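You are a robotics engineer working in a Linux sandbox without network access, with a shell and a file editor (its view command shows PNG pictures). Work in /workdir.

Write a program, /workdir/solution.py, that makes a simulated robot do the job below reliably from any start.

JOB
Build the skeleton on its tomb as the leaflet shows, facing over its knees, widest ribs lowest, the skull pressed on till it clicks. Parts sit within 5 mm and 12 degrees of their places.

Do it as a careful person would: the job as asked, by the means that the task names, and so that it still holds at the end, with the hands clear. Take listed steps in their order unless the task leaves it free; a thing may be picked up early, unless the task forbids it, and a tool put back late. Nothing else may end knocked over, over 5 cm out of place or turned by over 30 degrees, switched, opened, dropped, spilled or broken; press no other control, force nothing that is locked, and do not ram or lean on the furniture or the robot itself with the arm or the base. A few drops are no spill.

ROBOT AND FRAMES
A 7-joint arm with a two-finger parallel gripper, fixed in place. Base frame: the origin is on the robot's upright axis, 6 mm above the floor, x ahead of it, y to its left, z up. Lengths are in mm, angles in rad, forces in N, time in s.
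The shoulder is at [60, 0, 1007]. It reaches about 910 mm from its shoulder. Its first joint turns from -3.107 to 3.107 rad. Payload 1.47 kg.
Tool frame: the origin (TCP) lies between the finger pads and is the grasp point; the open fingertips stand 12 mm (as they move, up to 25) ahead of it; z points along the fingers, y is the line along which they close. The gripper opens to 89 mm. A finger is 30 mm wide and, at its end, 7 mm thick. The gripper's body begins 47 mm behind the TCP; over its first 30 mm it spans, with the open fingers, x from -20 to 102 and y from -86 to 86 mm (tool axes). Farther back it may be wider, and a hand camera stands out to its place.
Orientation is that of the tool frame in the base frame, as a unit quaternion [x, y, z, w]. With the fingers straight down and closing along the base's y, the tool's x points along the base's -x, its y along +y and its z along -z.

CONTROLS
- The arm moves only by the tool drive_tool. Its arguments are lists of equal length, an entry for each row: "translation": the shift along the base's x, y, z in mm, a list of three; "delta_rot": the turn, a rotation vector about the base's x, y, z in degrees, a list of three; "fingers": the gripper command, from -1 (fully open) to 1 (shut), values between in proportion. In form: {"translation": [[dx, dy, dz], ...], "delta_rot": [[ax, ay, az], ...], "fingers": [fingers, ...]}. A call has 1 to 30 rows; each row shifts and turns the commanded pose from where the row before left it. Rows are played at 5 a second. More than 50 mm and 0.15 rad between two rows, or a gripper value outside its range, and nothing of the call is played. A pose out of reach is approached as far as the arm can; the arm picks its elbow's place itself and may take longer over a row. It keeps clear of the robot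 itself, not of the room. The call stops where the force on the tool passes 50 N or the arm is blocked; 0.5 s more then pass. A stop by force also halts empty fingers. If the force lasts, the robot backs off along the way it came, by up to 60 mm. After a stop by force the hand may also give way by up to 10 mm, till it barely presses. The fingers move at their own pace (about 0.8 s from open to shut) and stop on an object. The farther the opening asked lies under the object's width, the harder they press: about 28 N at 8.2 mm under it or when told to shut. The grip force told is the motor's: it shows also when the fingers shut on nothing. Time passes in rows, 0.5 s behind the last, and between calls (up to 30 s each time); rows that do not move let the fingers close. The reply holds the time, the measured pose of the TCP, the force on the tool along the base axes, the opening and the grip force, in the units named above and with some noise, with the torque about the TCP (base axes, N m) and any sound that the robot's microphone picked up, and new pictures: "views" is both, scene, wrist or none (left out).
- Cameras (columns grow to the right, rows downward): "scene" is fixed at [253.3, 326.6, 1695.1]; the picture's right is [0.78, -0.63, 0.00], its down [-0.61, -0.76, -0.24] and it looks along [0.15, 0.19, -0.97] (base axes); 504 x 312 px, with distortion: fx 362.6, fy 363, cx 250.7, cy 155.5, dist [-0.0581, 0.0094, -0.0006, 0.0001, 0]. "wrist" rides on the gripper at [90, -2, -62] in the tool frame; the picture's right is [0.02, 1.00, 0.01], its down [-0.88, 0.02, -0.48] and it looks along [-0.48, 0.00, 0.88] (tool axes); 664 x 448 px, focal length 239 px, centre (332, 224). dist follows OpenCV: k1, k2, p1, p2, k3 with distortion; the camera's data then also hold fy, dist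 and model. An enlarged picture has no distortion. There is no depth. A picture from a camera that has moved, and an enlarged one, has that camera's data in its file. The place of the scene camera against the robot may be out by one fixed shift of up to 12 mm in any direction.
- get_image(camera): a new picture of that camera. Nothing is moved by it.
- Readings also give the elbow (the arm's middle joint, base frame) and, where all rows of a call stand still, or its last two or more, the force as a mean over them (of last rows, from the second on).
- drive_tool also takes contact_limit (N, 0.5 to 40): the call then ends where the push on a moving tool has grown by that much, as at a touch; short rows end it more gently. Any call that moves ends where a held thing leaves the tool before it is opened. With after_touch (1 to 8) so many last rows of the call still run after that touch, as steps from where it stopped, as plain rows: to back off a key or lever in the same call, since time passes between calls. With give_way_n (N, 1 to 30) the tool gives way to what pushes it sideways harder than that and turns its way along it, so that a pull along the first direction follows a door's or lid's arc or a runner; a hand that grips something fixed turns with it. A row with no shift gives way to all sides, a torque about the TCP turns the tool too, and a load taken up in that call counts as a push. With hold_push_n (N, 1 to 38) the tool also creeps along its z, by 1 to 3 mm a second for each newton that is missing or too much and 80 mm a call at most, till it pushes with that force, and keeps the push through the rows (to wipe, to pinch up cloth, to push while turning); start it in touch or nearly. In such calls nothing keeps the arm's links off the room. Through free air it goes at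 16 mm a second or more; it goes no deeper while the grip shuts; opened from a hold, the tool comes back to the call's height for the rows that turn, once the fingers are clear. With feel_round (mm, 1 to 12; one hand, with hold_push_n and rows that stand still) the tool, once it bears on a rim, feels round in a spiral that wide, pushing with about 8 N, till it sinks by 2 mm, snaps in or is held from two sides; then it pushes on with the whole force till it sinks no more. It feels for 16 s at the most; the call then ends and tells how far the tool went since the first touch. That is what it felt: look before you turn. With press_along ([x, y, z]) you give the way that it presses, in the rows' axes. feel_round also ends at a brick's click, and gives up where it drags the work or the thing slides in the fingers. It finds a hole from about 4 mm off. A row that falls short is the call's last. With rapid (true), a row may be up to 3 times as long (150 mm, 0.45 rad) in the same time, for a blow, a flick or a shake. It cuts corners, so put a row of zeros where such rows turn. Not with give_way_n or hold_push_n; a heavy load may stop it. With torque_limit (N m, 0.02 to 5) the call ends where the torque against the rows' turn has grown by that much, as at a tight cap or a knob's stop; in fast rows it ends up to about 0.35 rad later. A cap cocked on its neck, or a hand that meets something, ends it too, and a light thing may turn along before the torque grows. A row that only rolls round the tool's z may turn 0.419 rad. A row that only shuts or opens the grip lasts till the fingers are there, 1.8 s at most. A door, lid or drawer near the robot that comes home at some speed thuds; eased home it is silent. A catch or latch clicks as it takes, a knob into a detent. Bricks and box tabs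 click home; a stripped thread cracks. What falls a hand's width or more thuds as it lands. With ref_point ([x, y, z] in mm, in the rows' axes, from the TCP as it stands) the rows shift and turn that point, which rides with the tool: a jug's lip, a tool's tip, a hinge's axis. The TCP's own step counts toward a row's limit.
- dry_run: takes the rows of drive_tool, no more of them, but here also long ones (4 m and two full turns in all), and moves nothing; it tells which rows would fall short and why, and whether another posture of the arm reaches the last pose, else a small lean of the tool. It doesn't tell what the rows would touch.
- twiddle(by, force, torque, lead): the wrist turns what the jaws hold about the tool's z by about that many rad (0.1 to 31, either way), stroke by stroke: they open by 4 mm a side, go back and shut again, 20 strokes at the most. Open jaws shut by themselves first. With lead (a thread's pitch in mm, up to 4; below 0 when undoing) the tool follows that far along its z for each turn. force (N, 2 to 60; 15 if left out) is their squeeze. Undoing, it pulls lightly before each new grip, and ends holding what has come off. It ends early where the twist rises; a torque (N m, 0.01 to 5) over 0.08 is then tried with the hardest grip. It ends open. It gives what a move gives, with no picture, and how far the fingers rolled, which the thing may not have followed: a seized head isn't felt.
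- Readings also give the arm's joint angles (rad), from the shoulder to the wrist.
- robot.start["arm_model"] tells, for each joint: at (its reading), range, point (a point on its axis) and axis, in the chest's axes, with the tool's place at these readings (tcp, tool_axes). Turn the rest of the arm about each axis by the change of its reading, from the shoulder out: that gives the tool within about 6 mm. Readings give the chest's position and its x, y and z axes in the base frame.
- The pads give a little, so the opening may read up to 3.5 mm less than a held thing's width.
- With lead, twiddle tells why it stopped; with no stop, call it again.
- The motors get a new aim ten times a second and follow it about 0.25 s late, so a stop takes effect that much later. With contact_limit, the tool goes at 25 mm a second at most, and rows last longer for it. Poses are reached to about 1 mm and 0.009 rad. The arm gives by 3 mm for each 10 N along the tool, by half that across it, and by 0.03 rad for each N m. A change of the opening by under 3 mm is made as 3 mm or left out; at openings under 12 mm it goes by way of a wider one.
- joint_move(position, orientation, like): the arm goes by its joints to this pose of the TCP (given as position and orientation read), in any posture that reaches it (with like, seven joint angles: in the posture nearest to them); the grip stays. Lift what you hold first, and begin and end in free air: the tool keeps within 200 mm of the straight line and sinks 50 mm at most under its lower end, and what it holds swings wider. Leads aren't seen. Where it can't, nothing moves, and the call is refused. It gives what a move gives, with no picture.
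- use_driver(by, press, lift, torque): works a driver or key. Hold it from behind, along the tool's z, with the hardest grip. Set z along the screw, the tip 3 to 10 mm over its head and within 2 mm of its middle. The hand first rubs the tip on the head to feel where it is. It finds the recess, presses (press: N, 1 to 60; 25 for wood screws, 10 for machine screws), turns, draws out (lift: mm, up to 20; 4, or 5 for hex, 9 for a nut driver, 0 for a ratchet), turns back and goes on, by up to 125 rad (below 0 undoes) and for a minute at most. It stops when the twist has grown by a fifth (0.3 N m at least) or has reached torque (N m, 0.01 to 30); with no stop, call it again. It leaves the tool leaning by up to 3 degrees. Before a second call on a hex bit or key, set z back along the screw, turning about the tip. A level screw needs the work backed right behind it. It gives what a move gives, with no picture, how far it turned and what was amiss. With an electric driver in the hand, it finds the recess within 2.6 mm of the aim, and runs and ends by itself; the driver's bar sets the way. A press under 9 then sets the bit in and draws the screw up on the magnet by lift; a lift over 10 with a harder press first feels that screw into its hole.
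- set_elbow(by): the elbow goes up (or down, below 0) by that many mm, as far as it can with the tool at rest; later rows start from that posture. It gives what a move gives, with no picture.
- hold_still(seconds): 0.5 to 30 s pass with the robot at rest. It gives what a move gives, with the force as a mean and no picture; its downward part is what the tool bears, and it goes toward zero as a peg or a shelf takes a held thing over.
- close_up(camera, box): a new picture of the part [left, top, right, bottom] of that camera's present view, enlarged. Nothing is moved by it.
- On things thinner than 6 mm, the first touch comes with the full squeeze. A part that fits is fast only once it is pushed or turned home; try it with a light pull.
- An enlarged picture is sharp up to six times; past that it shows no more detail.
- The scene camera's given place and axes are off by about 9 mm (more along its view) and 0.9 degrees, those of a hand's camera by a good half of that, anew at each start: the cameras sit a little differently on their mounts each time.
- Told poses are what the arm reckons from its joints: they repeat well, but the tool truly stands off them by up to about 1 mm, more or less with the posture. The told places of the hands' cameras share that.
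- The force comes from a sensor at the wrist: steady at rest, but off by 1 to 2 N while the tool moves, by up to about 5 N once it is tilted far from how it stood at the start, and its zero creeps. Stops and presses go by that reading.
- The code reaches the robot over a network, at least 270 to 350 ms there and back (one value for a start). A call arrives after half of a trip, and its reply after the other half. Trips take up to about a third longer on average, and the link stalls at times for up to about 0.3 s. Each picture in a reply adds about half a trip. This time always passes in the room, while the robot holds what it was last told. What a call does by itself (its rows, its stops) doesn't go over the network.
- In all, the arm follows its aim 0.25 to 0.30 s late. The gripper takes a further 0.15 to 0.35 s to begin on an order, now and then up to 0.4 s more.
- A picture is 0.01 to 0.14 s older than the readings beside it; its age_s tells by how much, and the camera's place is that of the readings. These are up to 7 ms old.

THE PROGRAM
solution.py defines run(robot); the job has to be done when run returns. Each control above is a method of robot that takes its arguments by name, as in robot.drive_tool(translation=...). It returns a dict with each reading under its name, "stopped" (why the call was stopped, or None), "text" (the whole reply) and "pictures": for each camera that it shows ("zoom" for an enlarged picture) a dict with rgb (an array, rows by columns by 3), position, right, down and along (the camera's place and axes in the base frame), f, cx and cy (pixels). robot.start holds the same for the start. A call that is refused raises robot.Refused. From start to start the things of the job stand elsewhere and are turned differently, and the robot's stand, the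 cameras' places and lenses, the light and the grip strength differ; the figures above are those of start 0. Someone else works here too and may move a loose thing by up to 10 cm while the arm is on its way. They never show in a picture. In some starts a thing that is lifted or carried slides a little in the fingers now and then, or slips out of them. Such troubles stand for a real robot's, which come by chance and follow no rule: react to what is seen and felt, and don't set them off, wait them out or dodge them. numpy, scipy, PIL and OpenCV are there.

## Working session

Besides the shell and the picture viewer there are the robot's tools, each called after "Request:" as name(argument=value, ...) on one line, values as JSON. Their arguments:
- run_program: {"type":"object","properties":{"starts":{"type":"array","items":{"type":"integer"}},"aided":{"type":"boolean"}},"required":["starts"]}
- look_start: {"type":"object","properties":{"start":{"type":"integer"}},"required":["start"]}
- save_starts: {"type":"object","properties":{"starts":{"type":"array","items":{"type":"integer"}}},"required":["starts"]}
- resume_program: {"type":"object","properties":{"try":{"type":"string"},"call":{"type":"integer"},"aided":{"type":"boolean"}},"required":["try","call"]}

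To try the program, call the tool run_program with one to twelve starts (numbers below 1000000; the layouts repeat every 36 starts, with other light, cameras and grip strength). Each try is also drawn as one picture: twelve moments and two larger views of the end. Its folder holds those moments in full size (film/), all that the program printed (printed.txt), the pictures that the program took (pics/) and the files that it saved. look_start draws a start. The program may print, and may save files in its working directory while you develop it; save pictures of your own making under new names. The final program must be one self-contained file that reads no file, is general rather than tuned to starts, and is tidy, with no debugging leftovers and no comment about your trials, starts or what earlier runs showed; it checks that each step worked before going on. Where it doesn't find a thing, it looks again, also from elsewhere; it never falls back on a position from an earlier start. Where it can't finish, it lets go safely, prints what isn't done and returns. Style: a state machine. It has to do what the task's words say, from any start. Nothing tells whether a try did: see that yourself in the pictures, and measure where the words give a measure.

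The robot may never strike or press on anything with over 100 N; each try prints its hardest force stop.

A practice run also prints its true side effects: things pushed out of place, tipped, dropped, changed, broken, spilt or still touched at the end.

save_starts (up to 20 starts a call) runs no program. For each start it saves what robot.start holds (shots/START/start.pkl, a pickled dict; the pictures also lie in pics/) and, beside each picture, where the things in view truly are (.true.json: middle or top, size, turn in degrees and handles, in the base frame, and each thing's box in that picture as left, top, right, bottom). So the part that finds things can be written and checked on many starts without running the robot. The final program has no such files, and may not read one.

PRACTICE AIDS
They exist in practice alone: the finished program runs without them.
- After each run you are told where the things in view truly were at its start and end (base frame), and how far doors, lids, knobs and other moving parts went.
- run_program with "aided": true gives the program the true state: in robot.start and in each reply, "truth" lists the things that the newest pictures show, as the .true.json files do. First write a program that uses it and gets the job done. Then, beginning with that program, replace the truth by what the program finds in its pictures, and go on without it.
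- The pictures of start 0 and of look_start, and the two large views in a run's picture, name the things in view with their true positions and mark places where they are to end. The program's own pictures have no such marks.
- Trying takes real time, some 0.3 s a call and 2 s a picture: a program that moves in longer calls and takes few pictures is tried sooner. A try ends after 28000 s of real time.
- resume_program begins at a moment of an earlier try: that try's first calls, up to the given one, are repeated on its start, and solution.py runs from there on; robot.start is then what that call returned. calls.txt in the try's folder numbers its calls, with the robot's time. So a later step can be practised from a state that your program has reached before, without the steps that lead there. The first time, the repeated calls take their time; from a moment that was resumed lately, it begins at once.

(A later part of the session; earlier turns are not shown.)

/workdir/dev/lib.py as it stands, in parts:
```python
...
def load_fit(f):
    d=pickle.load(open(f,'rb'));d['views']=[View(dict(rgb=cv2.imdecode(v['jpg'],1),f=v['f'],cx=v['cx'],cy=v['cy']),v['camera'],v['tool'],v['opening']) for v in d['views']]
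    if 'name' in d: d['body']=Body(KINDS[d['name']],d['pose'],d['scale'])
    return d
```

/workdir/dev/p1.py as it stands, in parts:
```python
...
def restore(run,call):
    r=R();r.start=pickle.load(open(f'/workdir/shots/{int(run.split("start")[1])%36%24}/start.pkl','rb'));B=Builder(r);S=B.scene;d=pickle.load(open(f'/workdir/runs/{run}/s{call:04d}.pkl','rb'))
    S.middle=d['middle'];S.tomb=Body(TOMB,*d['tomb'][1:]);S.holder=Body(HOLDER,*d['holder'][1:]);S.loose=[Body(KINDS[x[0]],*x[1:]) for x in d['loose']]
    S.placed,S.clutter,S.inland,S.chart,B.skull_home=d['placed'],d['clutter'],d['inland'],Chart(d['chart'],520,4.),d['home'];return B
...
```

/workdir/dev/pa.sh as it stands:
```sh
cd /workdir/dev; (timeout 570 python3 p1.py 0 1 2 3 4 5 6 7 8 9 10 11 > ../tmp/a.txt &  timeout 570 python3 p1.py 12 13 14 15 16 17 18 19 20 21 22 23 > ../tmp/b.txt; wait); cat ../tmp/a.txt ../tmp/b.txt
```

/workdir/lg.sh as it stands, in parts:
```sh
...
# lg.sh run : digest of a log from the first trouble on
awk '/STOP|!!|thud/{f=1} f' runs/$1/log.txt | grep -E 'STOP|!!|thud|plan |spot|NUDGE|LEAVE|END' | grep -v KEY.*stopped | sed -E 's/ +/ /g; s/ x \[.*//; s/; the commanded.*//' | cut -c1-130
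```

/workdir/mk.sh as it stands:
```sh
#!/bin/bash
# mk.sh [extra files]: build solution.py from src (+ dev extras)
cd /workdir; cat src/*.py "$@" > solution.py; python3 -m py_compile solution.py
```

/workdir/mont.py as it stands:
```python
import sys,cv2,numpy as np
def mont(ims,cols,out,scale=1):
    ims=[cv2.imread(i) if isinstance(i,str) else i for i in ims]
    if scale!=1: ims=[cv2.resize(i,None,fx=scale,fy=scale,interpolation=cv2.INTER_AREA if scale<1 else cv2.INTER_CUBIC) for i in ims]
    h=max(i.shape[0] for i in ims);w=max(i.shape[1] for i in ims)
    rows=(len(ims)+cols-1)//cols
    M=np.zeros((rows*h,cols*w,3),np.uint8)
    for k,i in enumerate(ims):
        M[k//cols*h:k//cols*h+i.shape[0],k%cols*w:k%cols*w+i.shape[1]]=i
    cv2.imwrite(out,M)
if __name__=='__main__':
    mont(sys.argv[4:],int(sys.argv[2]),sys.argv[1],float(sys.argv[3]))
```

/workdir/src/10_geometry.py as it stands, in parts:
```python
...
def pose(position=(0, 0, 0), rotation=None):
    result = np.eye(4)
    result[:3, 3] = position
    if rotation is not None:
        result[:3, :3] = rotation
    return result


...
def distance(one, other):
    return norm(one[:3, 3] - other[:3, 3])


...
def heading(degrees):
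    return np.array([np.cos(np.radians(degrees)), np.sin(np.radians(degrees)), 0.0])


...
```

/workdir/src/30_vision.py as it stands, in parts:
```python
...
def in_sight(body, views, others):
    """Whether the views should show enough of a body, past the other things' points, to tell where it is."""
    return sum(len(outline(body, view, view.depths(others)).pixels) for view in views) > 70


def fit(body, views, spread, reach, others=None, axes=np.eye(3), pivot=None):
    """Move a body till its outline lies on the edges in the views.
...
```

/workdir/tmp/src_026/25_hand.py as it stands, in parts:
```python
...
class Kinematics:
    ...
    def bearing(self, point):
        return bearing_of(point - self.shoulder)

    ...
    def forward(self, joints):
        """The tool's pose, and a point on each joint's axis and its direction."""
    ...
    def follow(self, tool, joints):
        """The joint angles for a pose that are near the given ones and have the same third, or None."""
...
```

```bash
cd /workdir/dev && cat > t_dep.py <<'E'
from lib import *
t=time.time();n=0
for run in('030_start10','028_start12'):
  for f in sorted(glob.glob(f'/workdir/runs/{run}/f[0-9]*.pkl')):
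    d=load_fit(f)
    if d['others'] is None or d['who']=='find_holder': continue
    r=fit(d['body'],d['views'],d['spread'],d['reach'],d['others'],d['axes'],d['pivot']);n+=1
    if abs(r.score-d['score'])>0.05 or distance(r.pose,d['out'])>0.4: print(f[-8:],d['who'],d['name'],round(d['score'],2),round(r.score,2),round(distance(r.pose,d['out']),2),in_sight(d['body'],d['views'],d['others']))
print(n,time.time()-t)
E
python3 t_dep.py; bash pa.sh
```

```text
f010.pkl see_place leg 0.04 0.04 1.14 True
f011.pkl see_place leg 0.03 0.05 1.24 True
f013.pkl see_place leg 0.04 0.06 1.36 True
f014.pkl see_place leg 0.03 0.05 0.61 True
f015.pkl see_place leg 0.03 0.05 0.63 True
f017.pkl see_place leg 0.04 0.04 0.78 True
f020.pkl see_place leg 0.04 0.06 1.3 True
f021.pkl see_place leg 0.06 0.06 0.76 True
f022.pkl see_place leg 0.04 0.06 1.64 True
f023.pkl see_place leg 0.04 0.05 0.77 True
f024.pkl see_place leg 0.05 0.06 0.4 True
f026.pkl see_place leg 0.05 0.06 2.42 True
f027.pkl see_place leg 0.07 0.08 1.15 True
f044.pkl measure_box holder 0.88 0.94 0.01 True
f062.pkl measure_box tomb 0.78 0.9 0.01 True
f145.pkl measure_box tomb 0.08 0.0 2.54 False
f150.pkl see_place arm 0.23 0.22 2.11 True
f154.pkl see_place arm 0.19 0.2 1.38 True
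f155.pkl see_place arm 0.2 0.22 1.38 True
f156.pkl see_place arm 0.16 0.17 1.59 True
f158.pkl see_place arm 0.22 0.23 0.56 True
f160.pkl see_place arm 0.19 0.17 1.58 True
f163.pkl see_place arm 0.16 0.17 1.25 True
f164.pkl see_place arm 0.18 0.18 0.56 True
f181.pkl find_tomb tomb 0.69 0.77 0.12 True
f190.pkl see_place arm 0.13 0.13 2.02 True
f202.pkl measure_seat shoulder bone 0.67 0.78 1.41 False
f209.pkl measure_seat shoulder bone 0.71 0.88 0.53 True
f215.pkl measure_box tomb 0.63 0.77 0.01 True
f230.pkl see_place leg 0.77 0.86 0.3 True
f233.pkl see_place leg 0.38 0.76 2.65 True
f234.pkl see_place shoulder bone 0.57 0.93 0.06 True
f235.pkl see_place shoulder bone 0.29 0.93 2.27 True
f236.pkl see_place shoulder bone 0.58 0.93 0.06 True
f247.pkl see_place arm 0.29 0.29 0.49 True
f249.pkl see_place arm 0.88 0.47 1.54 True
f254.pkl see_place arm 0.53 0.52 0.54 True
f178.pkl measure_box tomb 0.92 0.98 0.0 True
f237.pkl measure_seat shoulder bone 0.92 0.97 0.09 True
197 14.93514633178711
0 r619 5/6 5/6 40/7s 40/4 40/4 5/6 0/7 0/7 5/5 10/14 0/11 5/14 29s
1 r475 ASIDE:vert 5/7 5/6 40/9 40/5 40/5 15/4 5/7 0/8 5/6 10/14s 0/11 5/14 37s
2 r644 5/4/6s 5/3s 40/8 40/5 35/5 25/6 5/7 0/8 NUDGE 10/5/6 0/14 0/11 0/14 34s
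3 r486 5/6 5/6 45/7s 40/5 35/5 10/6 5/6 5/6 0/7 0/14 0/11 0/14 27s
4 r632 5/7 5/6 35/9s 40/5 10/5/8D 20/5 5/7 5/7 0/7 0/14 20/11/5 5/14/4 95s
5 r576 5/6 5/6 40/8s 40/5 30/5 15/5 5/6 5/6 0/7 0/14 0/11 0/14 33s
6 r577 ASIDE:vert 0/5/4 0/5 5/6/12D 40/5 35/5 15/6 5/7 5/7 0/7 10/14 5/11 0/14 35s
7 r438 5/7 5/6 30/7 40/5 0/8/9D 45/5/6 5/7 5/7 5/6 10/14s 0/11 0/14 33s
8 r541 TOMB(28,0,s0.96) 5/6 5/6 35/10/4s 35/4 30/5 5/6 0/7 0/7 0/6 0/14s 0/11 0/14s 36s
9 r452 5/5 5/5 40/9 35/4 25/5 5/6 0/7 5/6 0/6 0/14 0/14 5/14 37s
10 r537 TOMB(46,27,s1.08) 5/7 5/7 40/9/5 40/6 40/6 20/5 5/7 10/6 0/7 5/14 0/8s 0/14 45s
11 r554 5/7 5/6 40/8 40/5 35/5 30/6 5/7 5/7 10/4s 10/14s 5/11 0/14 26s
12 r559 5/5 5/5 35/7 35/4 25/5 5/6 0/7 0/7 0/6 5/14 0/14 0/14 32s
13 r540 ASIDE:shou 5/5 5/5 35/9/4s 35/4 25/5 5/6 0/7 0/7 0/6 0/14 0/11s 0/14 35s
14 r522 5/7 0/5 35/8 40/5 40/5 15/6 5/7 5/7 5/6 0/14 0/8s 0/14 38s
15 r564 5/6 5/5 40/9 35/4 30/5 5/6 0/7 0/7 0/6 0/14 0/11 0/14 32s
16 r627 5/7 5/6 40/8 40/5 35/5 10/6 5/7 5/6 0/7 0/14 5/11 0/14 28s
17 r501 ASIDE:narr 5/7/4s 5/7s 40/9 40/5 35/5 30/6 0/8 0/8 0/7 0/14 5/11 0/14 29s
18 r507 ASIDE:wide 0/5 5/6 10/8/12D 40/5 35/5 15/6s 5/7 5/7 0/7 5/5 5/11 0/14 35s
19 r467 5/6 5/6 30/6s 40/5 35/5 15/5 15/5 5/6 5/5 0/14 0/11 5/14s 43s
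20 r592 5/5 5/5 35/7s 35/4 25/5 5/6 5/6 0/7 0/6 0/14 0/14/10 56/5/13 63s
21 r526 TOMB(36,0,s1.02) 5/6 5/6 30/8 40/5 45/5 15/5 5/7 5/7 0/7 0/14s 0/8s 0/14 40s
22 r568 5/6 0/4 35/9 40/5 35/5 15/5 5/7 5/7 0/7 15/14s 0/11 0/14 25s
23 r472 5/5 5/5 35/7 35/4 30/5 5/6 0/7 0/7 0/6 15/14s 5/11 0/14 22s
```

```bash
cd /workdir && ./mk.sh dev/dbg.py
```

```text
(no output)
```

Request:
run_program(starts=[2,14,15,16,17,18,20,21,22,23])

```text
start 2: the program ran to its end; ended at 2108 s after 1169 calls; force stops 0; side effects: none; picture: runs/031_start2/film.png
truly, at the start (base frame, mm): stone tomb middle [643.0, 305.0, 822.0], turned 115.0 degrees; pelvis middle [322.0, 293.0, 740.0], turned -85.0 degrees; vertebra middle [378.0, 208.0, 736.0], turned -139.0 degrees; vertebra middle [484.0, 290.0, 736.0], turned 13.0 degrees; wide rib ring middle [481.0, 104.0, 737.0], turned -108.0 degrees; middle rib ring middle [553.0, 173.0, 737.0], turned 52.0 degrees; narrow rib ring middle [423.0, 180.0, 737.0], turned 141.0 degrees; shoulder bone middle [706.0, 233.0, 737.0], turned -156.0 degrees; skeleton leg middle [307.0, 410.0, 776.0], turned -31.0 degrees; skeleton arm middle [365.0, 468.0, 829.0], turned -31.0 degrees; skeleton leg middle [349.0, 385.0, 776.0], turned -31.0 degrees; skeleton arm middle [388.0, 507.0, 829.0], turned -31.0 degrees; skull middle [411.0, 334.0, 754.0], turned -155.0 degrees; limb holder middle [368.0, 466.0, 766.0], turned -31.0 degrees; pumpkin knob middle [337.0, 606.0, 745.0], turned 147.0 degrees
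truly, at the end (base frame, mm): stone tomb middle [643.0, 305.0, 822.0], turned 115.0 degrees; pelvis middle [630.0, 299.0, 813.0], turned -65.0 degrees; vertebra middle [630.0, 300.0, 829.0], turned -155.0 degrees; wide rib ring middle [643.0, 306.0, 853.0], turned 115.0 degrees; middle rib ring middle [642.0, 305.0, 867.0], turned 115.0 degrees; narrow rib ring middle [641.0, 305.0, 882.0], turned 115.0 degrees; shoulder bone middle [630.0, 299.0, 896.0], turned -63.0 degrees; skeleton leg middle [696.0, 306.0, 776.0], turned 115.0 degrees; skeleton arm middle [657.0, 248.0, 929.0], turned -63.0 degrees; skeleton leg middle [678.0, 346.0, 776.0], turned 115.0 degrees; skeleton arm middle [603.0, 351.0, 929.0], turned 117.0 degrees; skull middle [633.0, 300.0, 927.0], turned 115.0 degrees; limb holder middle [369.0, 466.0, 766.0], turned -31.0 degrees; skeleton leaflet middle [709.0, 527.0, 860.0], turned -52.0 degrees; pumpkin knob middle [337.0, 606.0, 745.0], turned 147.0 degrees; battery candle middle [334.0, 716.0, 767.0], turned 132.0 degrees
CARRY: the bone has slipped out
GRIP: the fingers met something on their way to the shoulder bone
GRIP: the fingers met something on their way to the shoulder bone
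CARRY: the bone has slipped out
CARRY: the bone has slipped out
INSERT: the arm does not go home
All bones are on the tomb and the skull has clicked.

start 14: the program ran to its end; ended at 946 s after 495 calls; force stops 0; side effects: none; picture: runs/031_start14/film.png
truly, at the start (base frame, mm): stone tomb middle [359.0, 424.0, 833.0], turned -114.0 degrees; pelvis middle [437.0, 400.0, 749.0], turned -144.0 degrees; vertebra middle [531.0, 396.0, 744.0], turned -107.0 degrees; vertebra middle [381.0, 167.0, 744.0], turned 177.0 degrees; wide rib ring middle [212.0, 312.0, 745.0], turned -32.0 degrees; middle rib ring middle [557.0, 348.0, 745.0], turned -100.0 degrees; narrow rib ring middle [446.0, 244.0, 745.0], turned -102.0 degrees; shoulder bone middle [312.0, 220.0, 745.0], turned -68.0 degrees; skeleton leg middle [197.0, 603.0, 786.0], turned -48.0 degrees; skeleton arm middle [273.0, 641.0, 840.0], turned -48.0 degrees; skeleton leg middle [231.0, 564.0, 786.0], turned -48.0 degrees; skeleton arm middle [308.0, 672.0, 840.0], turned -48.0 degrees; skull middle [178.0, 419.0, 763.0], turned -179.0 degrees
truly, at the end (base frame, mm): stone tomb middle [359.0, 424.0, 833.0], turned -114.0 degrees; pelvis middle [372.0, 418.0, 823.0], turned 66.0 degrees; vertebra middle [373.0, 418.0, 840.0], turned -24.0 degrees; wide rib ring middle [359.0, 424.0, 865.0], turned -114.0 degrees; middle rib ring middle [360.0, 423.0, 880.0], turned -114.0 degrees; narrow rib ring middle [362.0, 423.0, 895.0], turned -114.0 degrees; shoulder bone middle [373.0, 417.0, 909.0], turned 66.0 degrees; skeleton leg middle [322.0, 465.0, 786.0], turned -114.0 degrees; skeleton arm middle [397.0, 472.0, 944.0], turned 66.0 degrees; skeleton leg middle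 [303.0, 423.0, 786.0], turned -114.0 degrees; skeleton arm middle [348.0, 363.0, 944.0], turned -114.0 degrees; skull middle [369.0, 419.0, 942.0], turned -115.0 degrees; limb holder middle [274.0, 638.0, 775.0], turned -48.0 degrees; pumpkin knob middle [212.0, 735.0, 753.0], turned 172.0 degrees; battery candle middle [115.0, 768.0, 775.0], turned 148.0 degrees; lantern roof middle [268.0, 834.0, 771.0], turned -50.0 degrees
APPROACH: the middle ribs is no longer as it was
All bones are on the tomb and the skull has clicked.

start 15: the program ran to its end; ended at 1364 s after 744 calls; force stops 0; side effects: none; picture: runs/031_start15/film.png
truly, at the start (base frame, mm): stone tomb middle [137.0, 566.0, 820.0], turned -133.0 degrees; pelvis middle [360.0, 273.0, 744.0], turned 37.0 degrees; vertebra middle [141.0, 339.0, 739.0], turned -131.0 degrees; vertebra middle [272.0, 269.0, 739.0], turned 124.0 degrees; wide rib ring middle [514.0, 228.0, 741.0], turned -54.0 degrees; middle rib ring middle [436.0, 153.0, 741.0], turned 167.0 degrees; narrow rib ring middle [320.0, 360.0, 741.0], turned 142.0 degrees; shoulder bone middle [432.0, 236.0, 740.0], turned 162.0 degrees; skeleton leg middle [211.0, 475.0, 777.0], turned -42.0 degrees; skeleton arm middle [275.0, 516.0, 826.0], turned -42.0 degrees; skeleton leg middle [245.0, 444.0, 777.0], turned -42.0 degrees; skeleton arm middle [303.0, 547.0, 826.0], turned -42.0 degrees; skull middle [229.0, 346.0, 756.0], turned 112.0 degrees; limb holder middle [277.0, 513.0, 768.0], turned -42.0 degrees; pumpkin knob middle [220.0, 626.0, 748.0], turned 121.0 degrees
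truly, at the end (base frame, mm): stone tomb middle [137.0, 566.0, 820.0], turned -133.0 degrees; pelvis middle [147.0, 557.0, 811.0], turned 47.0 degrees; vertebra middle [147.0, 557.0, 836.0], turned 47.0 degrees; vertebra middle [147.0, 557.0, 826.0], turned 47.0 degrees; wide rib ring middle [137.0, 566.0, 848.0], turned -133.0 degrees; middle rib ring middle [138.0, 565.0, 861.0], turned -133.0 degrees; narrow rib ring middle [139.0, 564.0, 875.0], turned -132.0 degrees; shoulder bone middle [147.0, 557.0, 888.0], turned 47.0 degrees; skeleton leg middle [90.0, 582.0, 777.0], turned -133.0 degrees; skeleton arm middle [184.0, 594.0, 920.0], turned 41.0 degrees; skeleton leg middle [117.0, 611.0, 777.0], turned -133.0 degrees; skull middle [145.0, 559.0, 918.0], turned -134.0 degrees; limb holder middle [277.0, 514.0, 768.0], turned -42.0 degrees; skeleton leaflet middle [505.0, 576.0, 863.0], turned -37.0 degrees; pumpkin knob middle [220.0, 626.0, 748.0], turned 121.0 degrees; lantern roof middle [248.0, 772.0, 764.0], turned -47.0 degrees
CARRY: the bone has slipped out
CARRY: the bone has slipped out
INSERT: the arm does not go home
Not confirmed: the skull is not seen in its place.
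All bones are on the tomb and the skull has clicked.

start 16: the program ran to its end; ended at 842 s after 427 calls; force stops 0; side effects: none; picture: runs/031_start16/film.png
truly, at the start (base frame, mm): stone tomb middle [518.0, 412.0, 833.0], turned -5.0 degrees; pelvis middle [604.0, 319.0, 751.0], turned 94.0 degrees; vertebra middle [399.0, 245.0, 746.0], turned 3.0 degrees; vertebra middle [530.0, 293.0, 746.0], turned 71.0 degrees; wide rib ring middle [376.0, 658.0, 748.0], turned 2.0 degrees; middle rib ring middle [218.0, 511.0, 748.0], turned -160.0 degrees; narrow rib ring middle [456.0, 321.0, 748.0], turned -59.0 degrees; shoulder bone middle [477.0, 253.0, 748.0], turned 80.0 degrees; skeleton leg middle [296.0, 486.0, 787.0], turned -46.0 degrees; skeleton arm middle [368.0, 527.0, 840.0], turned -46.0 degrees; skeleton leg middle [330.0, 451.0, 787.0], turned -46.0 degrees; skeleton arm middle [401.0, 558.0, 840.0], turned -46.0 degrees; skull middle [194.0, 622.0, 765.0], turned -110.0 degrees; pumpkin knob middle [251.0, 708.0, 755.0], turned 91.0 degrees; battery candle middle [206.0, 793.0, 776.0], turned 92.0 degrees
truly, at the end (base frame, mm): stone tomb middle [518.0, 412.0, 833.0], turned -5.0 degrees; pelvis middle [520.0, 426.0, 824.0], turned -5.0 degrees; vertebra middle [519.0, 426.0, 840.0], turned -6.0 degrees; vertebra middle [520.0, 426.0, 851.0], turned 85.0 degrees; wide rib ring middle [518.0, 412.0, 864.0], turned -5.0 degrees; middle rib ring middle [518.0, 413.0, 878.0], turned -5.0 degrees; narrow rib ring middle [519.0, 415.0, 893.0], turned -4.0 degrees; shoulder bone middle [519.0, 427.0, 907.0], turned -5.0 degrees; skeleton leg middle [492.0, 365.0, 787.0], turned -5.0 degrees; skeleton arm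 middle [461.0, 431.0, 940.0], turned 175.0 degrees; skeleton leg middle [535.0, 361.0, 787.0], turned -5.0 degrees; skeleton arm middle [577.0, 421.0, 940.0], turned -5.0 degrees; skull middle [519.0, 423.0, 939.0], turned -5.0 degrees; limb holder middle [370.0, 524.0, 777.0], turned -46.0 degrees; pumpkin knob middle [251.0, 708.0, 755.0], turned 91.0 degrees; skeleton leaflet middle [628.0, 662.0, 883.0], turned -44.0 degrees
All bones are on the tomb and the skull has clicked.

start 17: the program ran to its end; ended at 983 s after 493 calls; force stops 0; side effects: none; picture: runs/031_start17/film.png
truly, at the start (base frame, mm): stone tomb middle [388.0, 398.0, 844.0], turned 126.0 degrees; pelvis middle [302.0, 278.0, 760.0], turned -3.0 degrees; vertebra middle [491.0, 301.0, 755.0], turned -143.0 degrees; vertebra middle [381.0, 177.0, 755.0], turned 79.0 degrees; wide rib ring middle [661.0, 334.0, 757.0], turned 152.0 degrees; middle rib ring middle [433.0, 504.0, 757.0], turned 67.0 degrees; narrow rib ring middle [462.0, 437.0, 757.0], turned 65.0 degrees; shoulder bone middle [553.0, 341.0, 756.0], turned -53.0 degrees; skeleton leg middle [221.0, 520.0, 796.0], turned -51.0 degrees; skeleton arm middle [298.0, 554.0, 850.0], turned -51.0 degrees; skeleton leg middle [253.0, 480.0, 796.0], turned -51.0 degrees; skeleton arm middle [334.0, 584.0, 850.0], turned -51.0 degrees; skull middle [203.0, 360.0, 773.0], turned -121.0 degrees
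truly, at the end (base frame, mm): stone tomb middle [388.0, 398.0, 844.0], turned 126.0 degrees; pelvis middle [377.0, 389.0, 834.0], turned 126.0 degrees; vertebra middle [376.0, 389.0, 850.0], turned 36.0 degrees; vertebra middle [376.0, 389.0, 862.0], turned -54.0 degrees; wide rib ring middle [388.0, 398.0, 875.0], turned 126.0 degrees; middle rib ring middle [387.0, 397.0, 890.0], turned 126.0 degrees; narrow rib ring middle [386.0, 396.0, 904.0], turned 126.0 degrees; shoulder bone middle [376.0, 389.0, 919.0], turned -53.0 degrees; skeleton leg middle [416.0, 445.0, 797.0], turned 126.0 degrees; skeleton arm middle [412.0, 341.0, 953.0], turned -53.0 degrees; skeleton leg middle [442.0, 409.0, 797.0], turned 126.0 degrees; skeleton arm middle [341.0, 436.0, 953.0], turned 127.0 degrees; skull middle [379.0, 391.0, 952.0], turned 126.0 degrees; limb holder middle [300.0, 551.0, 786.0], turned -51.0 degrees; pumpkin knob middle [241.0, 626.0, 764.0], turned 113.0 degrees; battery candle middle [182.0, 665.0, 787.0], turned 118.0 degrees
GRIP: the fingers did not close on the narrow ribs
All bones are on the tomb and the skull has clicked.

start 18: the program ran to its end; ended at 1196 s after 602 calls; force stops 0; side effects: none; picture: runs/031_start18/film.png
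truly, at the start (base frame, mm): stone tomb middle [381.0, 376.0, 836.0], turned -72.0 degrees; pelvis middle [402.0, 515.0, 752.0], turned 67.0 degrees; vertebra middle [462.0, 305.0, 747.0], turned -50.0 degrees; vertebra middle [160.0, 445.0, 747.0], turned -139.0 degrees; wide rib ring middle [266.0, 349.0, 749.0], turned -124.0 degrees; middle rib ring middle [600.0, 333.0, 749.0], turned -164.0 degrees; narrow rib ring middle [213.0, 442.0, 749.0], turned -118.0 degrees; shoulder bone middle [397.0, 195.0, 748.0], turned 45.0 degrees; skeleton leg middle [231.0, 536.0, 789.0], turned -36.0 degrees; skeleton arm middle [295.0, 589.0, 843.0], turned -36.0 degrees; skeleton leg middle [272.0, 506.0, 789.0], turned -36.0 degrees; skeleton arm middle [322.0, 627.0, 843.0], turned -36.0 degrees; skull middle [315.0, 284.0, 766.0], turned 49.0 degrees; limb holder middle [298.0, 586.0, 778.0], turned -36.0 degrees
truly, at the end (base frame, mm): stone tomb middle [381.0, 376.0, 836.0], turned -72.0 degrees; pelvis middle [395.0, 381.0, 826.0], turned -71.0 degrees; vertebra middle [395.0, 380.0, 854.0], turned -73.0 degrees; vertebra middle [395.0, 381.0, 842.0], turned -162.0 degrees; wide rib ring middle [380.0, 376.0, 867.0], turned -72.0 degrees; middle rib ring middle [382.0, 377.0, 882.0], turned -73.0 degrees; narrow rib ring middle [383.0, 377.0, 896.0], turned -72.0 degrees; shoulder bone middle [395.0, 381.0, 911.0], turned -72.0 degrees; skeleton leg middle [340.0, 340.0, 789.0], turned -72.0 degrees; skeleton arm middle [413.0, 324.0, 945.0], turned -72.0 degrees; skeleton leg middle [326.0, 382.0, 789.0], turned -72.0 degrees; skeleton arm middle [377.0, 437.0, 945.0], turned 108.0 degrees; skull middle [392.0, 380.0, 943.0], turned -73.0 degrees
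CARRY: the bone has slipped out
CARRY: the bone has slipped out
All bones are on the tomb and the skull has clicked.

start 20: the program ran to its end; ended at 1109 s after 562 calls; force stops 0; side effects: none; picture: runs/031_start20/film.png
truly, at the start (base frame, mm): stone tomb middle [455.0, 433.0, 828.0], turned -107.0 degrees; pelvis middle [481.0, 146.0, 755.0], turned -111.0 degrees; vertebra middle [331.0, 374.0, 751.0], turned -76.0 degrees; vertebra middle [561.0, 302.0, 751.0], turned 81.0 degrees; wide rib ring middle [680.0, 360.0, 752.0], turned 79.0 degrees; middle rib ring middle [527.0, 507.0, 752.0], turned 106.0 degrees; narrow rib ring middle [288.0, 456.0, 752.0], turned -144.0 degrees; shoulder bone middle [506.0, 245.0, 752.0], turned -179.0 degrees; skeleton leg middle [380.0, 553.0, 787.0], turned -43.0 degrees; skeleton arm middle [442.0, 593.0, 834.0], turned -43.0 degrees; skeleton leg middle [413.0, 523.0, 787.0], turned -43.0 degrees; skeleton arm middle [470.0, 623.0, 834.0], turned -43.0 degrees; skull middle [264.0, 551.0, 767.0], turned -147.0 degrees
truly, at the end (base frame, mm): stone tomb middle [455.0, 433.0, 828.0], turned -107.0 degrees; pelvis middle [468.0, 430.0, 820.0], turned 73.0 degrees; vertebra middle [467.0, 430.0, 844.0], turned -17.0 degrees; vertebra middle [467.0, 429.0, 834.0], turned 73.0 degrees; wide rib ring middle [455.0, 433.0, 856.0], turned -107.0 degrees; middle rib ring middle [456.0, 433.0, 869.0], turned -107.0 degrees; narrow rib ring middle [458.0, 433.0, 882.0], turned -107.0 degrees; shoulder bone middle [468.0, 430.0, 894.0], turned 73.0 degrees; skeleton leg middle [408.0, 428.0, 787.0], turned -107.0 degrees; skeleton arm middle [483.0, 479.0, 924.0], turned 73.0 degrees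; skeleton leg middle [419.0, 465.0, 787.0], turned -107.0 degrees; skeleton arm middle [453.0, 380.0, 924.0], turned -106.0 degrees; skull middle [465.0, 430.0, 923.0], turned -108.0 degrees; limb holder middle [444.0, 590.0, 778.0], turned -44.0 degrees; pumpkin knob middle [298.0, 720.0, 760.0], turned 106.0 degrees; battery candle middle [257.0, 766.0, 781.0], turned 84.0 degrees
CARRY: the bone has slipped out
All bones are on the tomb and the skull has clicked.

start 21: the program ran to its end; ended at 1048 s after 545 calls; force stops 0; side effects: none; picture: runs/031_start21/film.png
truly, at the start (base frame, mm): stone tomb middle [373.0, 427.0, 830.0], turned -142.0 degrees; pelvis middle [530.0, 317.0, 749.0], turned 57.0 degrees; vertebra middle [327.0, 335.0, 744.0], turned -34.0 degrees; vertebra middle [278.0, 301.0, 744.0], turned 28.0 degrees; wide rib ring middle [420.0, 285.0, 746.0], turned 36.0 degrees; middle rib ring middle [510.0, 205.0, 746.0], turned -14.0 degrees; narrow rib ring middle [589.0, 283.0, 746.0], turned -26.0 degrees; shoulder bone middle [537.0, 373.0, 745.0], turned 33.0 degrees; skeleton leg middle [249.0, 513.0, 784.0], turned -57.0 degrees; skeleton arm middle [327.0, 539.0, 837.0], turned -57.0 degrees; skeleton leg middle [276.0, 472.0, 784.0], turned -57.0 degrees; skeleton arm middle [365.0, 564.0, 837.0], turned -57.0 degrees; skull middle [176.0, 416.0, 762.0], turned -29.0 degrees; limb holder middle [329.0, 535.0, 775.0], turned -57.0 degrees; battery candle middle [142.0, 694.0, 776.0], turned 106.0 degrees; pumpkin knob middle [251.0, 710.0, 754.0], turned 135.0 degrees
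truly, at the end (base frame, mm): stone tomb middle [394.0, 394.0, 830.0], turned -141.0 degrees; pelvis middle [403.0, 383.0, 821.0], turned -143.0 degrees; vertebra middle [403.0, 383.0, 836.0], turned 38.0 degrees; wide rib ring middle [395.0, 395.0, 860.0], turned -141.0 degrees; middle rib ring middle [395.0, 394.0, 875.0], turned -141.0 degrees; narrow rib ring middle [396.0, 393.0, 889.0], turned -141.0 degrees; shoulder bone middle [404.0, 383.0, 903.0], turned 38.0 degrees; skeleton leg middle [348.0, 419.0, 785.0], turned -141.0 degrees; skeleton arm middle [358.0, 348.0, 935.0], turned -142.0 degrees; skeleton leg middle [381.0, 446.0, 785.0], turned -141.0 degrees; skeleton arm middle [448.0, 419.0, 936.0], turned 38.0 degrees; skull middle [401.0, 386.0, 934.0], turned -143.0 degrees; limb holder middle [328.0, 535.0, 775.0], turned -57.0 degrees; battery candle middle [142.0, 694.0, 776.0], turned 106.0 degrees; pumpkin knob middle [251.0, 710.0, 754.0], turned 135.0 degrees; lantern roof middle [278.0, 815.0, 771.0], turned -24.0 degrees
GRIP: the fingers did not close on the wide ribs
All bones are on the tomb and the skull has clicked.

start 22: the program ran to its end; ended at 371 s after 198 calls; force stops 0; side effects: none; picture: runs/031_start22/film.png
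truly, at the start (base frame, mm): stone tomb middle [512.0, 320.0, 829.0], turned -45.0 degrees; pelvis middle [615.0, 223.0, 748.0], turned 145.0 degrees; vertebra middle [322.0, 316.0, 743.0], turned 45.0 degrees; vertebra middle [698.0, 253.0, 743.0], turned -73.0 degrees; wide rib ring middle [493.0, 113.0, 744.0], turned 40.0 degrees; middle rib ring middle [308.0, 501.0, 744.0], turned 127.0 degrees; narrow rib ring middle [431.0, 154.0, 744.0], turned -162.0 degrees; shoulder bone middle [529.0, 164.0, 744.0], turned 9.0 degrees; skeleton leg middle [374.0, 464.0, 783.0], turned -60.0 degrees; skeleton arm middle [453.0, 486.0, 835.0], turned -60.0 degrees; skeleton leg middle [399.0, 422.0, 783.0], turned -60.0 degrees; skeleton arm middle [492.0, 509.0, 835.0], turned -60.0 degrees; skull middle [609.0, 362.0, 761.0], turned 11.0 degrees
truly, at the end (base frame, mm): stone tomb middle [512.0, 320.0, 829.0], turned -45.0 degrees; pelvis middle [538.0, 45.0, 748.0], turned 11.0 degrees; vertebra middle [322.0, 316.0, 743.0], turned 45.0 degrees; vertebra middle [698.0, 253.0, 743.0], turned -73.0 degrees; wide rib ring middle [493.0, 113.0, 744.0], turned 40.0 degrees; middle rib ring middle [308.0, 501.0, 744.0], turned 127.0 degrees; narrow rib ring middle [431.0, 154.0, 744.0], turned -162.0 degrees; shoulder bone middle [529.0, 164.0, 744.0], turned 9.0 degrees; skeleton leg middle [462.0, 301.0, 783.0], turned -45.0 degrees; skeleton arm middle [453.0, 488.0, 835.0], turned -60.0 degrees; skeleton leg middle [492.0, 271.0, 783.0], turned -45.0 degrees; skeleton arm middle [492.0, 510.0, 835.0], turned -60.0 degrees; skull middle [609.0, 362.0, 761.0], turned 11.0 degrees; skeleton leaflet middle [734.0, 511.0, 878.0], turned -53.0 degrees; limb holder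 middle [454.0, 484.0, 773.0], turned -60.0 degrees
CARRY: the bone has slipped out
SURVEY: the arm has no way there
SURVEY: the arm has no way there
SURVEY: the arm has no way there
SURVEY: the arm has no way there
SURVEY: the arm has no way there
SURVEY: the arm has no way there
SURVEY: the arm has no way there
SURVEY: the arm has no way there
SURVEY: the arm has no way there
SURVEY: the arm has no way there
SURVEY: the arm has no way there
SURVEY: the arm has no way there
SURVEY: the arm has no way there
SURVEY: the arm has no way there
Not done: pelvis, vertebra, vertebra, wide ribs, middle ribs, narrow ribs, shoulder bone, skull, arm, arm, the skull's click

start 23: the program ran to its end; ended at 838 s after 423 calls; force stops 0; side effects: none; picture: runs/031_start23/film.png
truly, at the start (base frame, mm): stone tomb middle [210.0, 434.0, 831.0], turned -37.0 degrees; pelvis middle [253.0, 536.0, 756.0], turned -40.0 degrees; vertebra middle [409.0, 228.0, 751.0], turned -139.0 degrees; vertebra middle [162.0, 534.0, 751.0], turned -151.0 degrees; wide rib ring middle [383.0, 388.0, 753.0], turned 86.0 degrees; middle rib ring middle [251.0, 309.0, 753.0], turned 145.0 degrees; narrow rib ring middle [460.0, 448.0, 753.0], turned 129.0 degrees; shoulder bone middle [323.0, 285.0, 752.0], turned 108.0 degrees; skeleton leg middle [240.0, 655.0, 789.0], turned -70.0 degrees; skeleton arm middle [316.0, 661.0, 837.0], turned -70.0 degrees; skeleton leg middle [255.0, 612.0, 789.0], turned -70.0 degrees; skeleton arm middle [355.0, 675.0, 837.0], turned -70.0 degrees; skull middle [438.0, 362.0, 768.0], turned -28.0 degrees
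truly, at the end (base frame, mm): stone tomb middle [210.0, 434.0, 831.0], turned -37.0 degrees; pelvis middle [217.0, 445.0, 822.0], turned 142.0 degrees; vertebra middle [218.0, 445.0, 847.0], turned -127.0 degrees; vertebra middle [218.0, 445.0, 837.0], turned -128.0 degrees; wide rib ring middle [210.0, 434.0, 859.0], turned -37.0 degrees; middle rib ring middle [210.0, 435.0, 872.0], turned -37.0 degrees; narrow rib ring middle [212.0, 436.0, 886.0], turned -37.0 degrees; shoulder bone middle [218.0, 445.0, 899.0], turned -37.0 degrees; skeleton leg middle [166.0, 411.0, 789.0], turned -37.0 degrees; skeleton arm middle [175.0, 477.0, 929.0], turned 143.0 degrees; skeleton leg middle [198.0, 386.0, 789.0], turned -37.0 degrees; skeleton arm middle [260.0, 413.0, 929.0], turned -37.0 degrees; skull middle [216.0, 443.0, 928.0], turned -38.0 degrees; pumpkin knob middle [200.0, 700.0, 761.0], turned 125.0 degrees; battery candle middle [178.0, 771.0, 782.0], turned 114.0 degrees; limb holder middle [316.0, 658.0, 779.0], turned -70.0 degrees
All bones are on the tomb and the skull has clicked.
```

```bash
cd /workdir && for s in 2 15 18 20 22; do echo "== $s"; awk '/plan /{p=$0} /CARRY step/{c=$0} /STOP/{print p; print c; print; getline; print; getline; print}' runs/031_start$s/log.txt | sed -E 's/ +/ /g; s/ x \[.*//; s/; the commanded.*//; s/want.*got/got/' | grep -v 'KEY.*stopped' | cut -c1-170; done
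```

```text
== 2
 plan narrow ribs w 38.5 mid [ 0. 0. 16.1] lean 0/0 sw 0.0/0.0 aside 37 to 7 cost 2.06
[630s c318] CARRY step 7
 STOP stopped in row 5: the held thing left the tool
 drive False err [-21.8 -2.4 -1. ] F [ 0.5 -0.1 0.6] op 0.0
 plan arm w 10.5 mid [ 0. 0. 13.9] lean 3/1 sw 0.0/0.0 aside 15 to 11 cost 1.73
[1270s c690] CARRY step 10
 STOP stopped in row 7: the held thing left the tool
 KEY c693 heard : thud
 plan arm w 12.5 mid [12. 0. 21.4] lean 29/60 sw 0.0/1.35 aside 38 to 10 cost 13.10
[1432s c785] CARRY step 10
 STOP stopped in row 1: the held thing left the tool
 KEY c787 heard : thud
== 15
 plan shoulder bone w 16.7 mid [-5. 0. 19.5] lean 5/5 sw 0.0/0.0 aside 49 to 8 cost 2.35
[643s c327] CARRY step 8
 STOP stopped in row 6: the held thing left the tool
 KEY c334 heard : thud
 plan shoulder bone w 16.7 mid [-5. 0. 20.2] lean 5/5 sw 0.7/0.0 aside 49 to 8 cost 3.07
[779s c406] CARRY step 8
 STOP stopped in row 9: the held thing left the tool
 KEY c408 heard : thud
== 18
 plan narrow ribs w 39.3 mid [ 0. 0. 17.1] lean 5/5 sw 0.0/0.0 aside 16 to 7 cost 2.01
[608s c296] CARRY step 7
 STOP stopped in row 6: the held thing left the tool
 drive False err [-126.9 59.8 -61.5] F [ 1.3 -0.5 0.8] op 21.6
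 plan skull w 44.3 mid [-5. 0. 18.4] lean 5/5 sw 0.0/0.0 aside 26 to 9 cost 2.55
[787s c394] CARRY step 8
 STOP stopped in row 4: the held thing left the tool
 drive False err [0.3 0.3 1. ] F [ 1.2 -0.5 0.9] op 33.6
 plan skull w 44.3 mid [-5. 0. 18.4] lean 5/5 sw 0.0/0.0 aside 26 to 9 cost 2.55
[852s c427] CARRY step 9
 STOP stopped in row 3: the held thing left the tool
 drive False err [ -0.2 -0.3 -32.9] F [ 1.3 -0.4 0.8] op 0.0
== 20
 plan arm w 11.6 mid [ 5. 0. 19.9] lean 56/56 sw 0.0/0.0 aside 41 to 10 cost 13.67
[848s c418] CARRY step 10
 STOP stopped in row 4: the held thing left the tool
 drive False err [ 0.1 -0.1 0.5] F [ 0.1 -0.3 0.4] op 0.0
== 22
 plan pelvis w 21.0 mid [-5. 0. 16.5] lean 35/35 sw 0.0/0.0 aside 42 to 2 cost 2.16
[284s c151] CARRY step 2
 STOP stopped in row 12: the held thing left the tool
 KEY c153 heard : thud
```

```bash
cd /workdir && grep -n -B12 -A14 "slipped out" runs/031_start22/log.txt | sed -E 's/ +/ /g' | cut -c1-220
```

```text
173-[266s c144] APPROACH step 2
174- travel [467. 304. 888.] -> [645. 201. 812.] lean 35 (0.0,) want [ 0.16 1.2 0. 0.64 0.42 1.75 -2.39] got [ 0.15 1.21 0.03 0.63 0.4 1.75 -2.38] c147
175- fit#108 measure_loose pelvis 0.93 d [-1.1 -1.2 0.1] r [0. 0. 0.1] 
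176-[276s c148] GRIP step 2
177- drive True err [-1. 0.2 0.9] F [ 0.1 -0.2 0.3] op 32.0
178- drive True err [-0.9 0.1 1. ] F [ 0.1 -0.2 0.3] op 22.1
179-[284s c151] CARRY step 2
180- STOP stopped in row 12: the held thing left the tool; the commanded pose is now the measured one
181- KEY c153 heard : thud
182- KEY c153 stopped in row 12 : the held thing left the tool; the commanded pose is now the measured one
183- drive False err [ 0. -1.1 -0.1] F [ 0.2 -0.2 0. ] op 0.0
184- travel [617. 218. 787.] -> [489. 363. 962.] lean 34 (0.0,) want [ 0.93 0.36 0. 1.66 -0.62 1.28 1.96] got [ 0.54 0.95 -0.3 0.84 0.27 1.69 -0.94] c153
185: !! Setback('the bone has slipped out')
186-[290s c153] RECOVER step 2
187- drive True err [0. 0.2 0.4] F [ 0.1 -0.1 0.2] op 0.0
188- drive True err [0. 0.2 0.4] F [ 0.1 -0.1 0.2] op 30.0
189- KEY c156 out of reach, approached as far as the arm can : row 5 (row 5: the arm is stretched; short by 8.0 mm and 0.0 rad)
190- drive False err [-3. -1.1 -6.9] F [ 0.2 -0.3 -0.2] op 30.0
191-[296s c156] SURVEY step 2
192- travel [629. 259. 918.] -> [ 489. 360. 1042.] lean 30 () want [ 0.7 -0.08 0. 2.11 -0. 0.58 0. ] got [ 0.45 1.14 -0.24 0.39 0.26 1.93 -0.89] c156
193- !! Setback('the arm has no way there')
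194-[296s c156] RECOVER step 2
195- drive True err [-0.1 0.1 0.2] F [ 0.1 -0.1 0. ] op 88.8
196- drive True err [-0.1 0.1 0.2] F [ 0.1 -0.1 0. ] op 88.8
197- KEY c159 out of reach, approached as far as the arm can : row 1 (row 1: the arm is stretched; short by 6.0 mm and 0.0 rad)
198- drive False err [-11.9 -3. -36.2] F [-0.2 0. 0.1] op 88.8
199-[302s c159] SURVEY step 2
```

```bash
cd /workdir/dev && ls ../runs/031_start22/s*.pkl; sed -n 199,215p ../runs/031_start22/log.txt | sed -E 's/ +/ /g' | cut -c1-200; cat > t22.py <<'E'
from p1 import *
B=restore('031_start22',144);M=B.arm.model
j=np.array([0.45,1.14,-0.24,0.39,0.26,1.93,-0.89]);t=M.forward(j)[0];print(t)
out=heading(M.bearing(t[:3,3]))
for L in(0,-40,-80,-140,-200): print(L,M.follow(pose(L*out)@t,j))
E
python3 t22.py
```

```text
../runs/031_start22/s0092.pkl
../runs/031_start22/s0118.pkl
../runs/031_start22/s0144.pkl
[302s c159] SURVEY step 2
 travel [629. 259. 920.] -> [ 489. 360. 1042.] lean 30 () want [ 0.7 -0.08 0. 2.11 -0. 0.58 0. ] got [ 0.45 1.14 -0.24 0.39 0.25 1.93 -0.89] c159
 !! Setback('the arm has no way there')
[302s c159] RECOVER step 2
 drive True err [0. 0. 0.] F [ 0. -0.1 0. ] op 88.8
 drive True err [0. 0. 0.] F [ 0.1 -0.1 0. ] op 88.8
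 KEY c162 out of reach, approached as far as the arm can : row 1 (row 1: the arm is stretched; short by 5.0 mm and 0.0 rad)
 drive False err [-11.9 -3.9 -34.7] F [0.1 0. 0.2] op 88.8
[308s c162] SURVEY step 2
 travel [629. 258. 923.] -> [ 489. 360. 1042.] lean 30 () want [ 0.7 -0.08 0. 2.11 -0. 0.58 0. ] got [ 0.45 1.15 -0.23 0.36 0.25 1.95 -0.89] c162
 !! Setback('the arm has no way there')
[308s c162] RECOVER step 2
 drive True err [-0.2 -0.1 -0.3] F [ 0.1 -0.1 0.1] op 88.8
 drive True err [-0.2 -0.1 -0.3] F [ 0.1 -0.1 0.1] op 88.8
 KEY c165 out of reach, approached as far as the arm can : row 1 (row 1: the arm is stretched; short by 5.0 mm and 0.0 rad)
 drive False err [-12. -3.2 -36.6] F [ 0.4 -0.1 0.1] op 88.8
[313s c165] SURVEY step 2
[[  0.28   0.91  -0.3  628.89]
 [  0.95  -0.32  -0.07 257.76]
 [ -0.16  -0.26  -0.95 917.9 ]
 [  0.     0.     0.     1.  ]]
0 None
-40 None
-80 None
-140 None
-200 None
```

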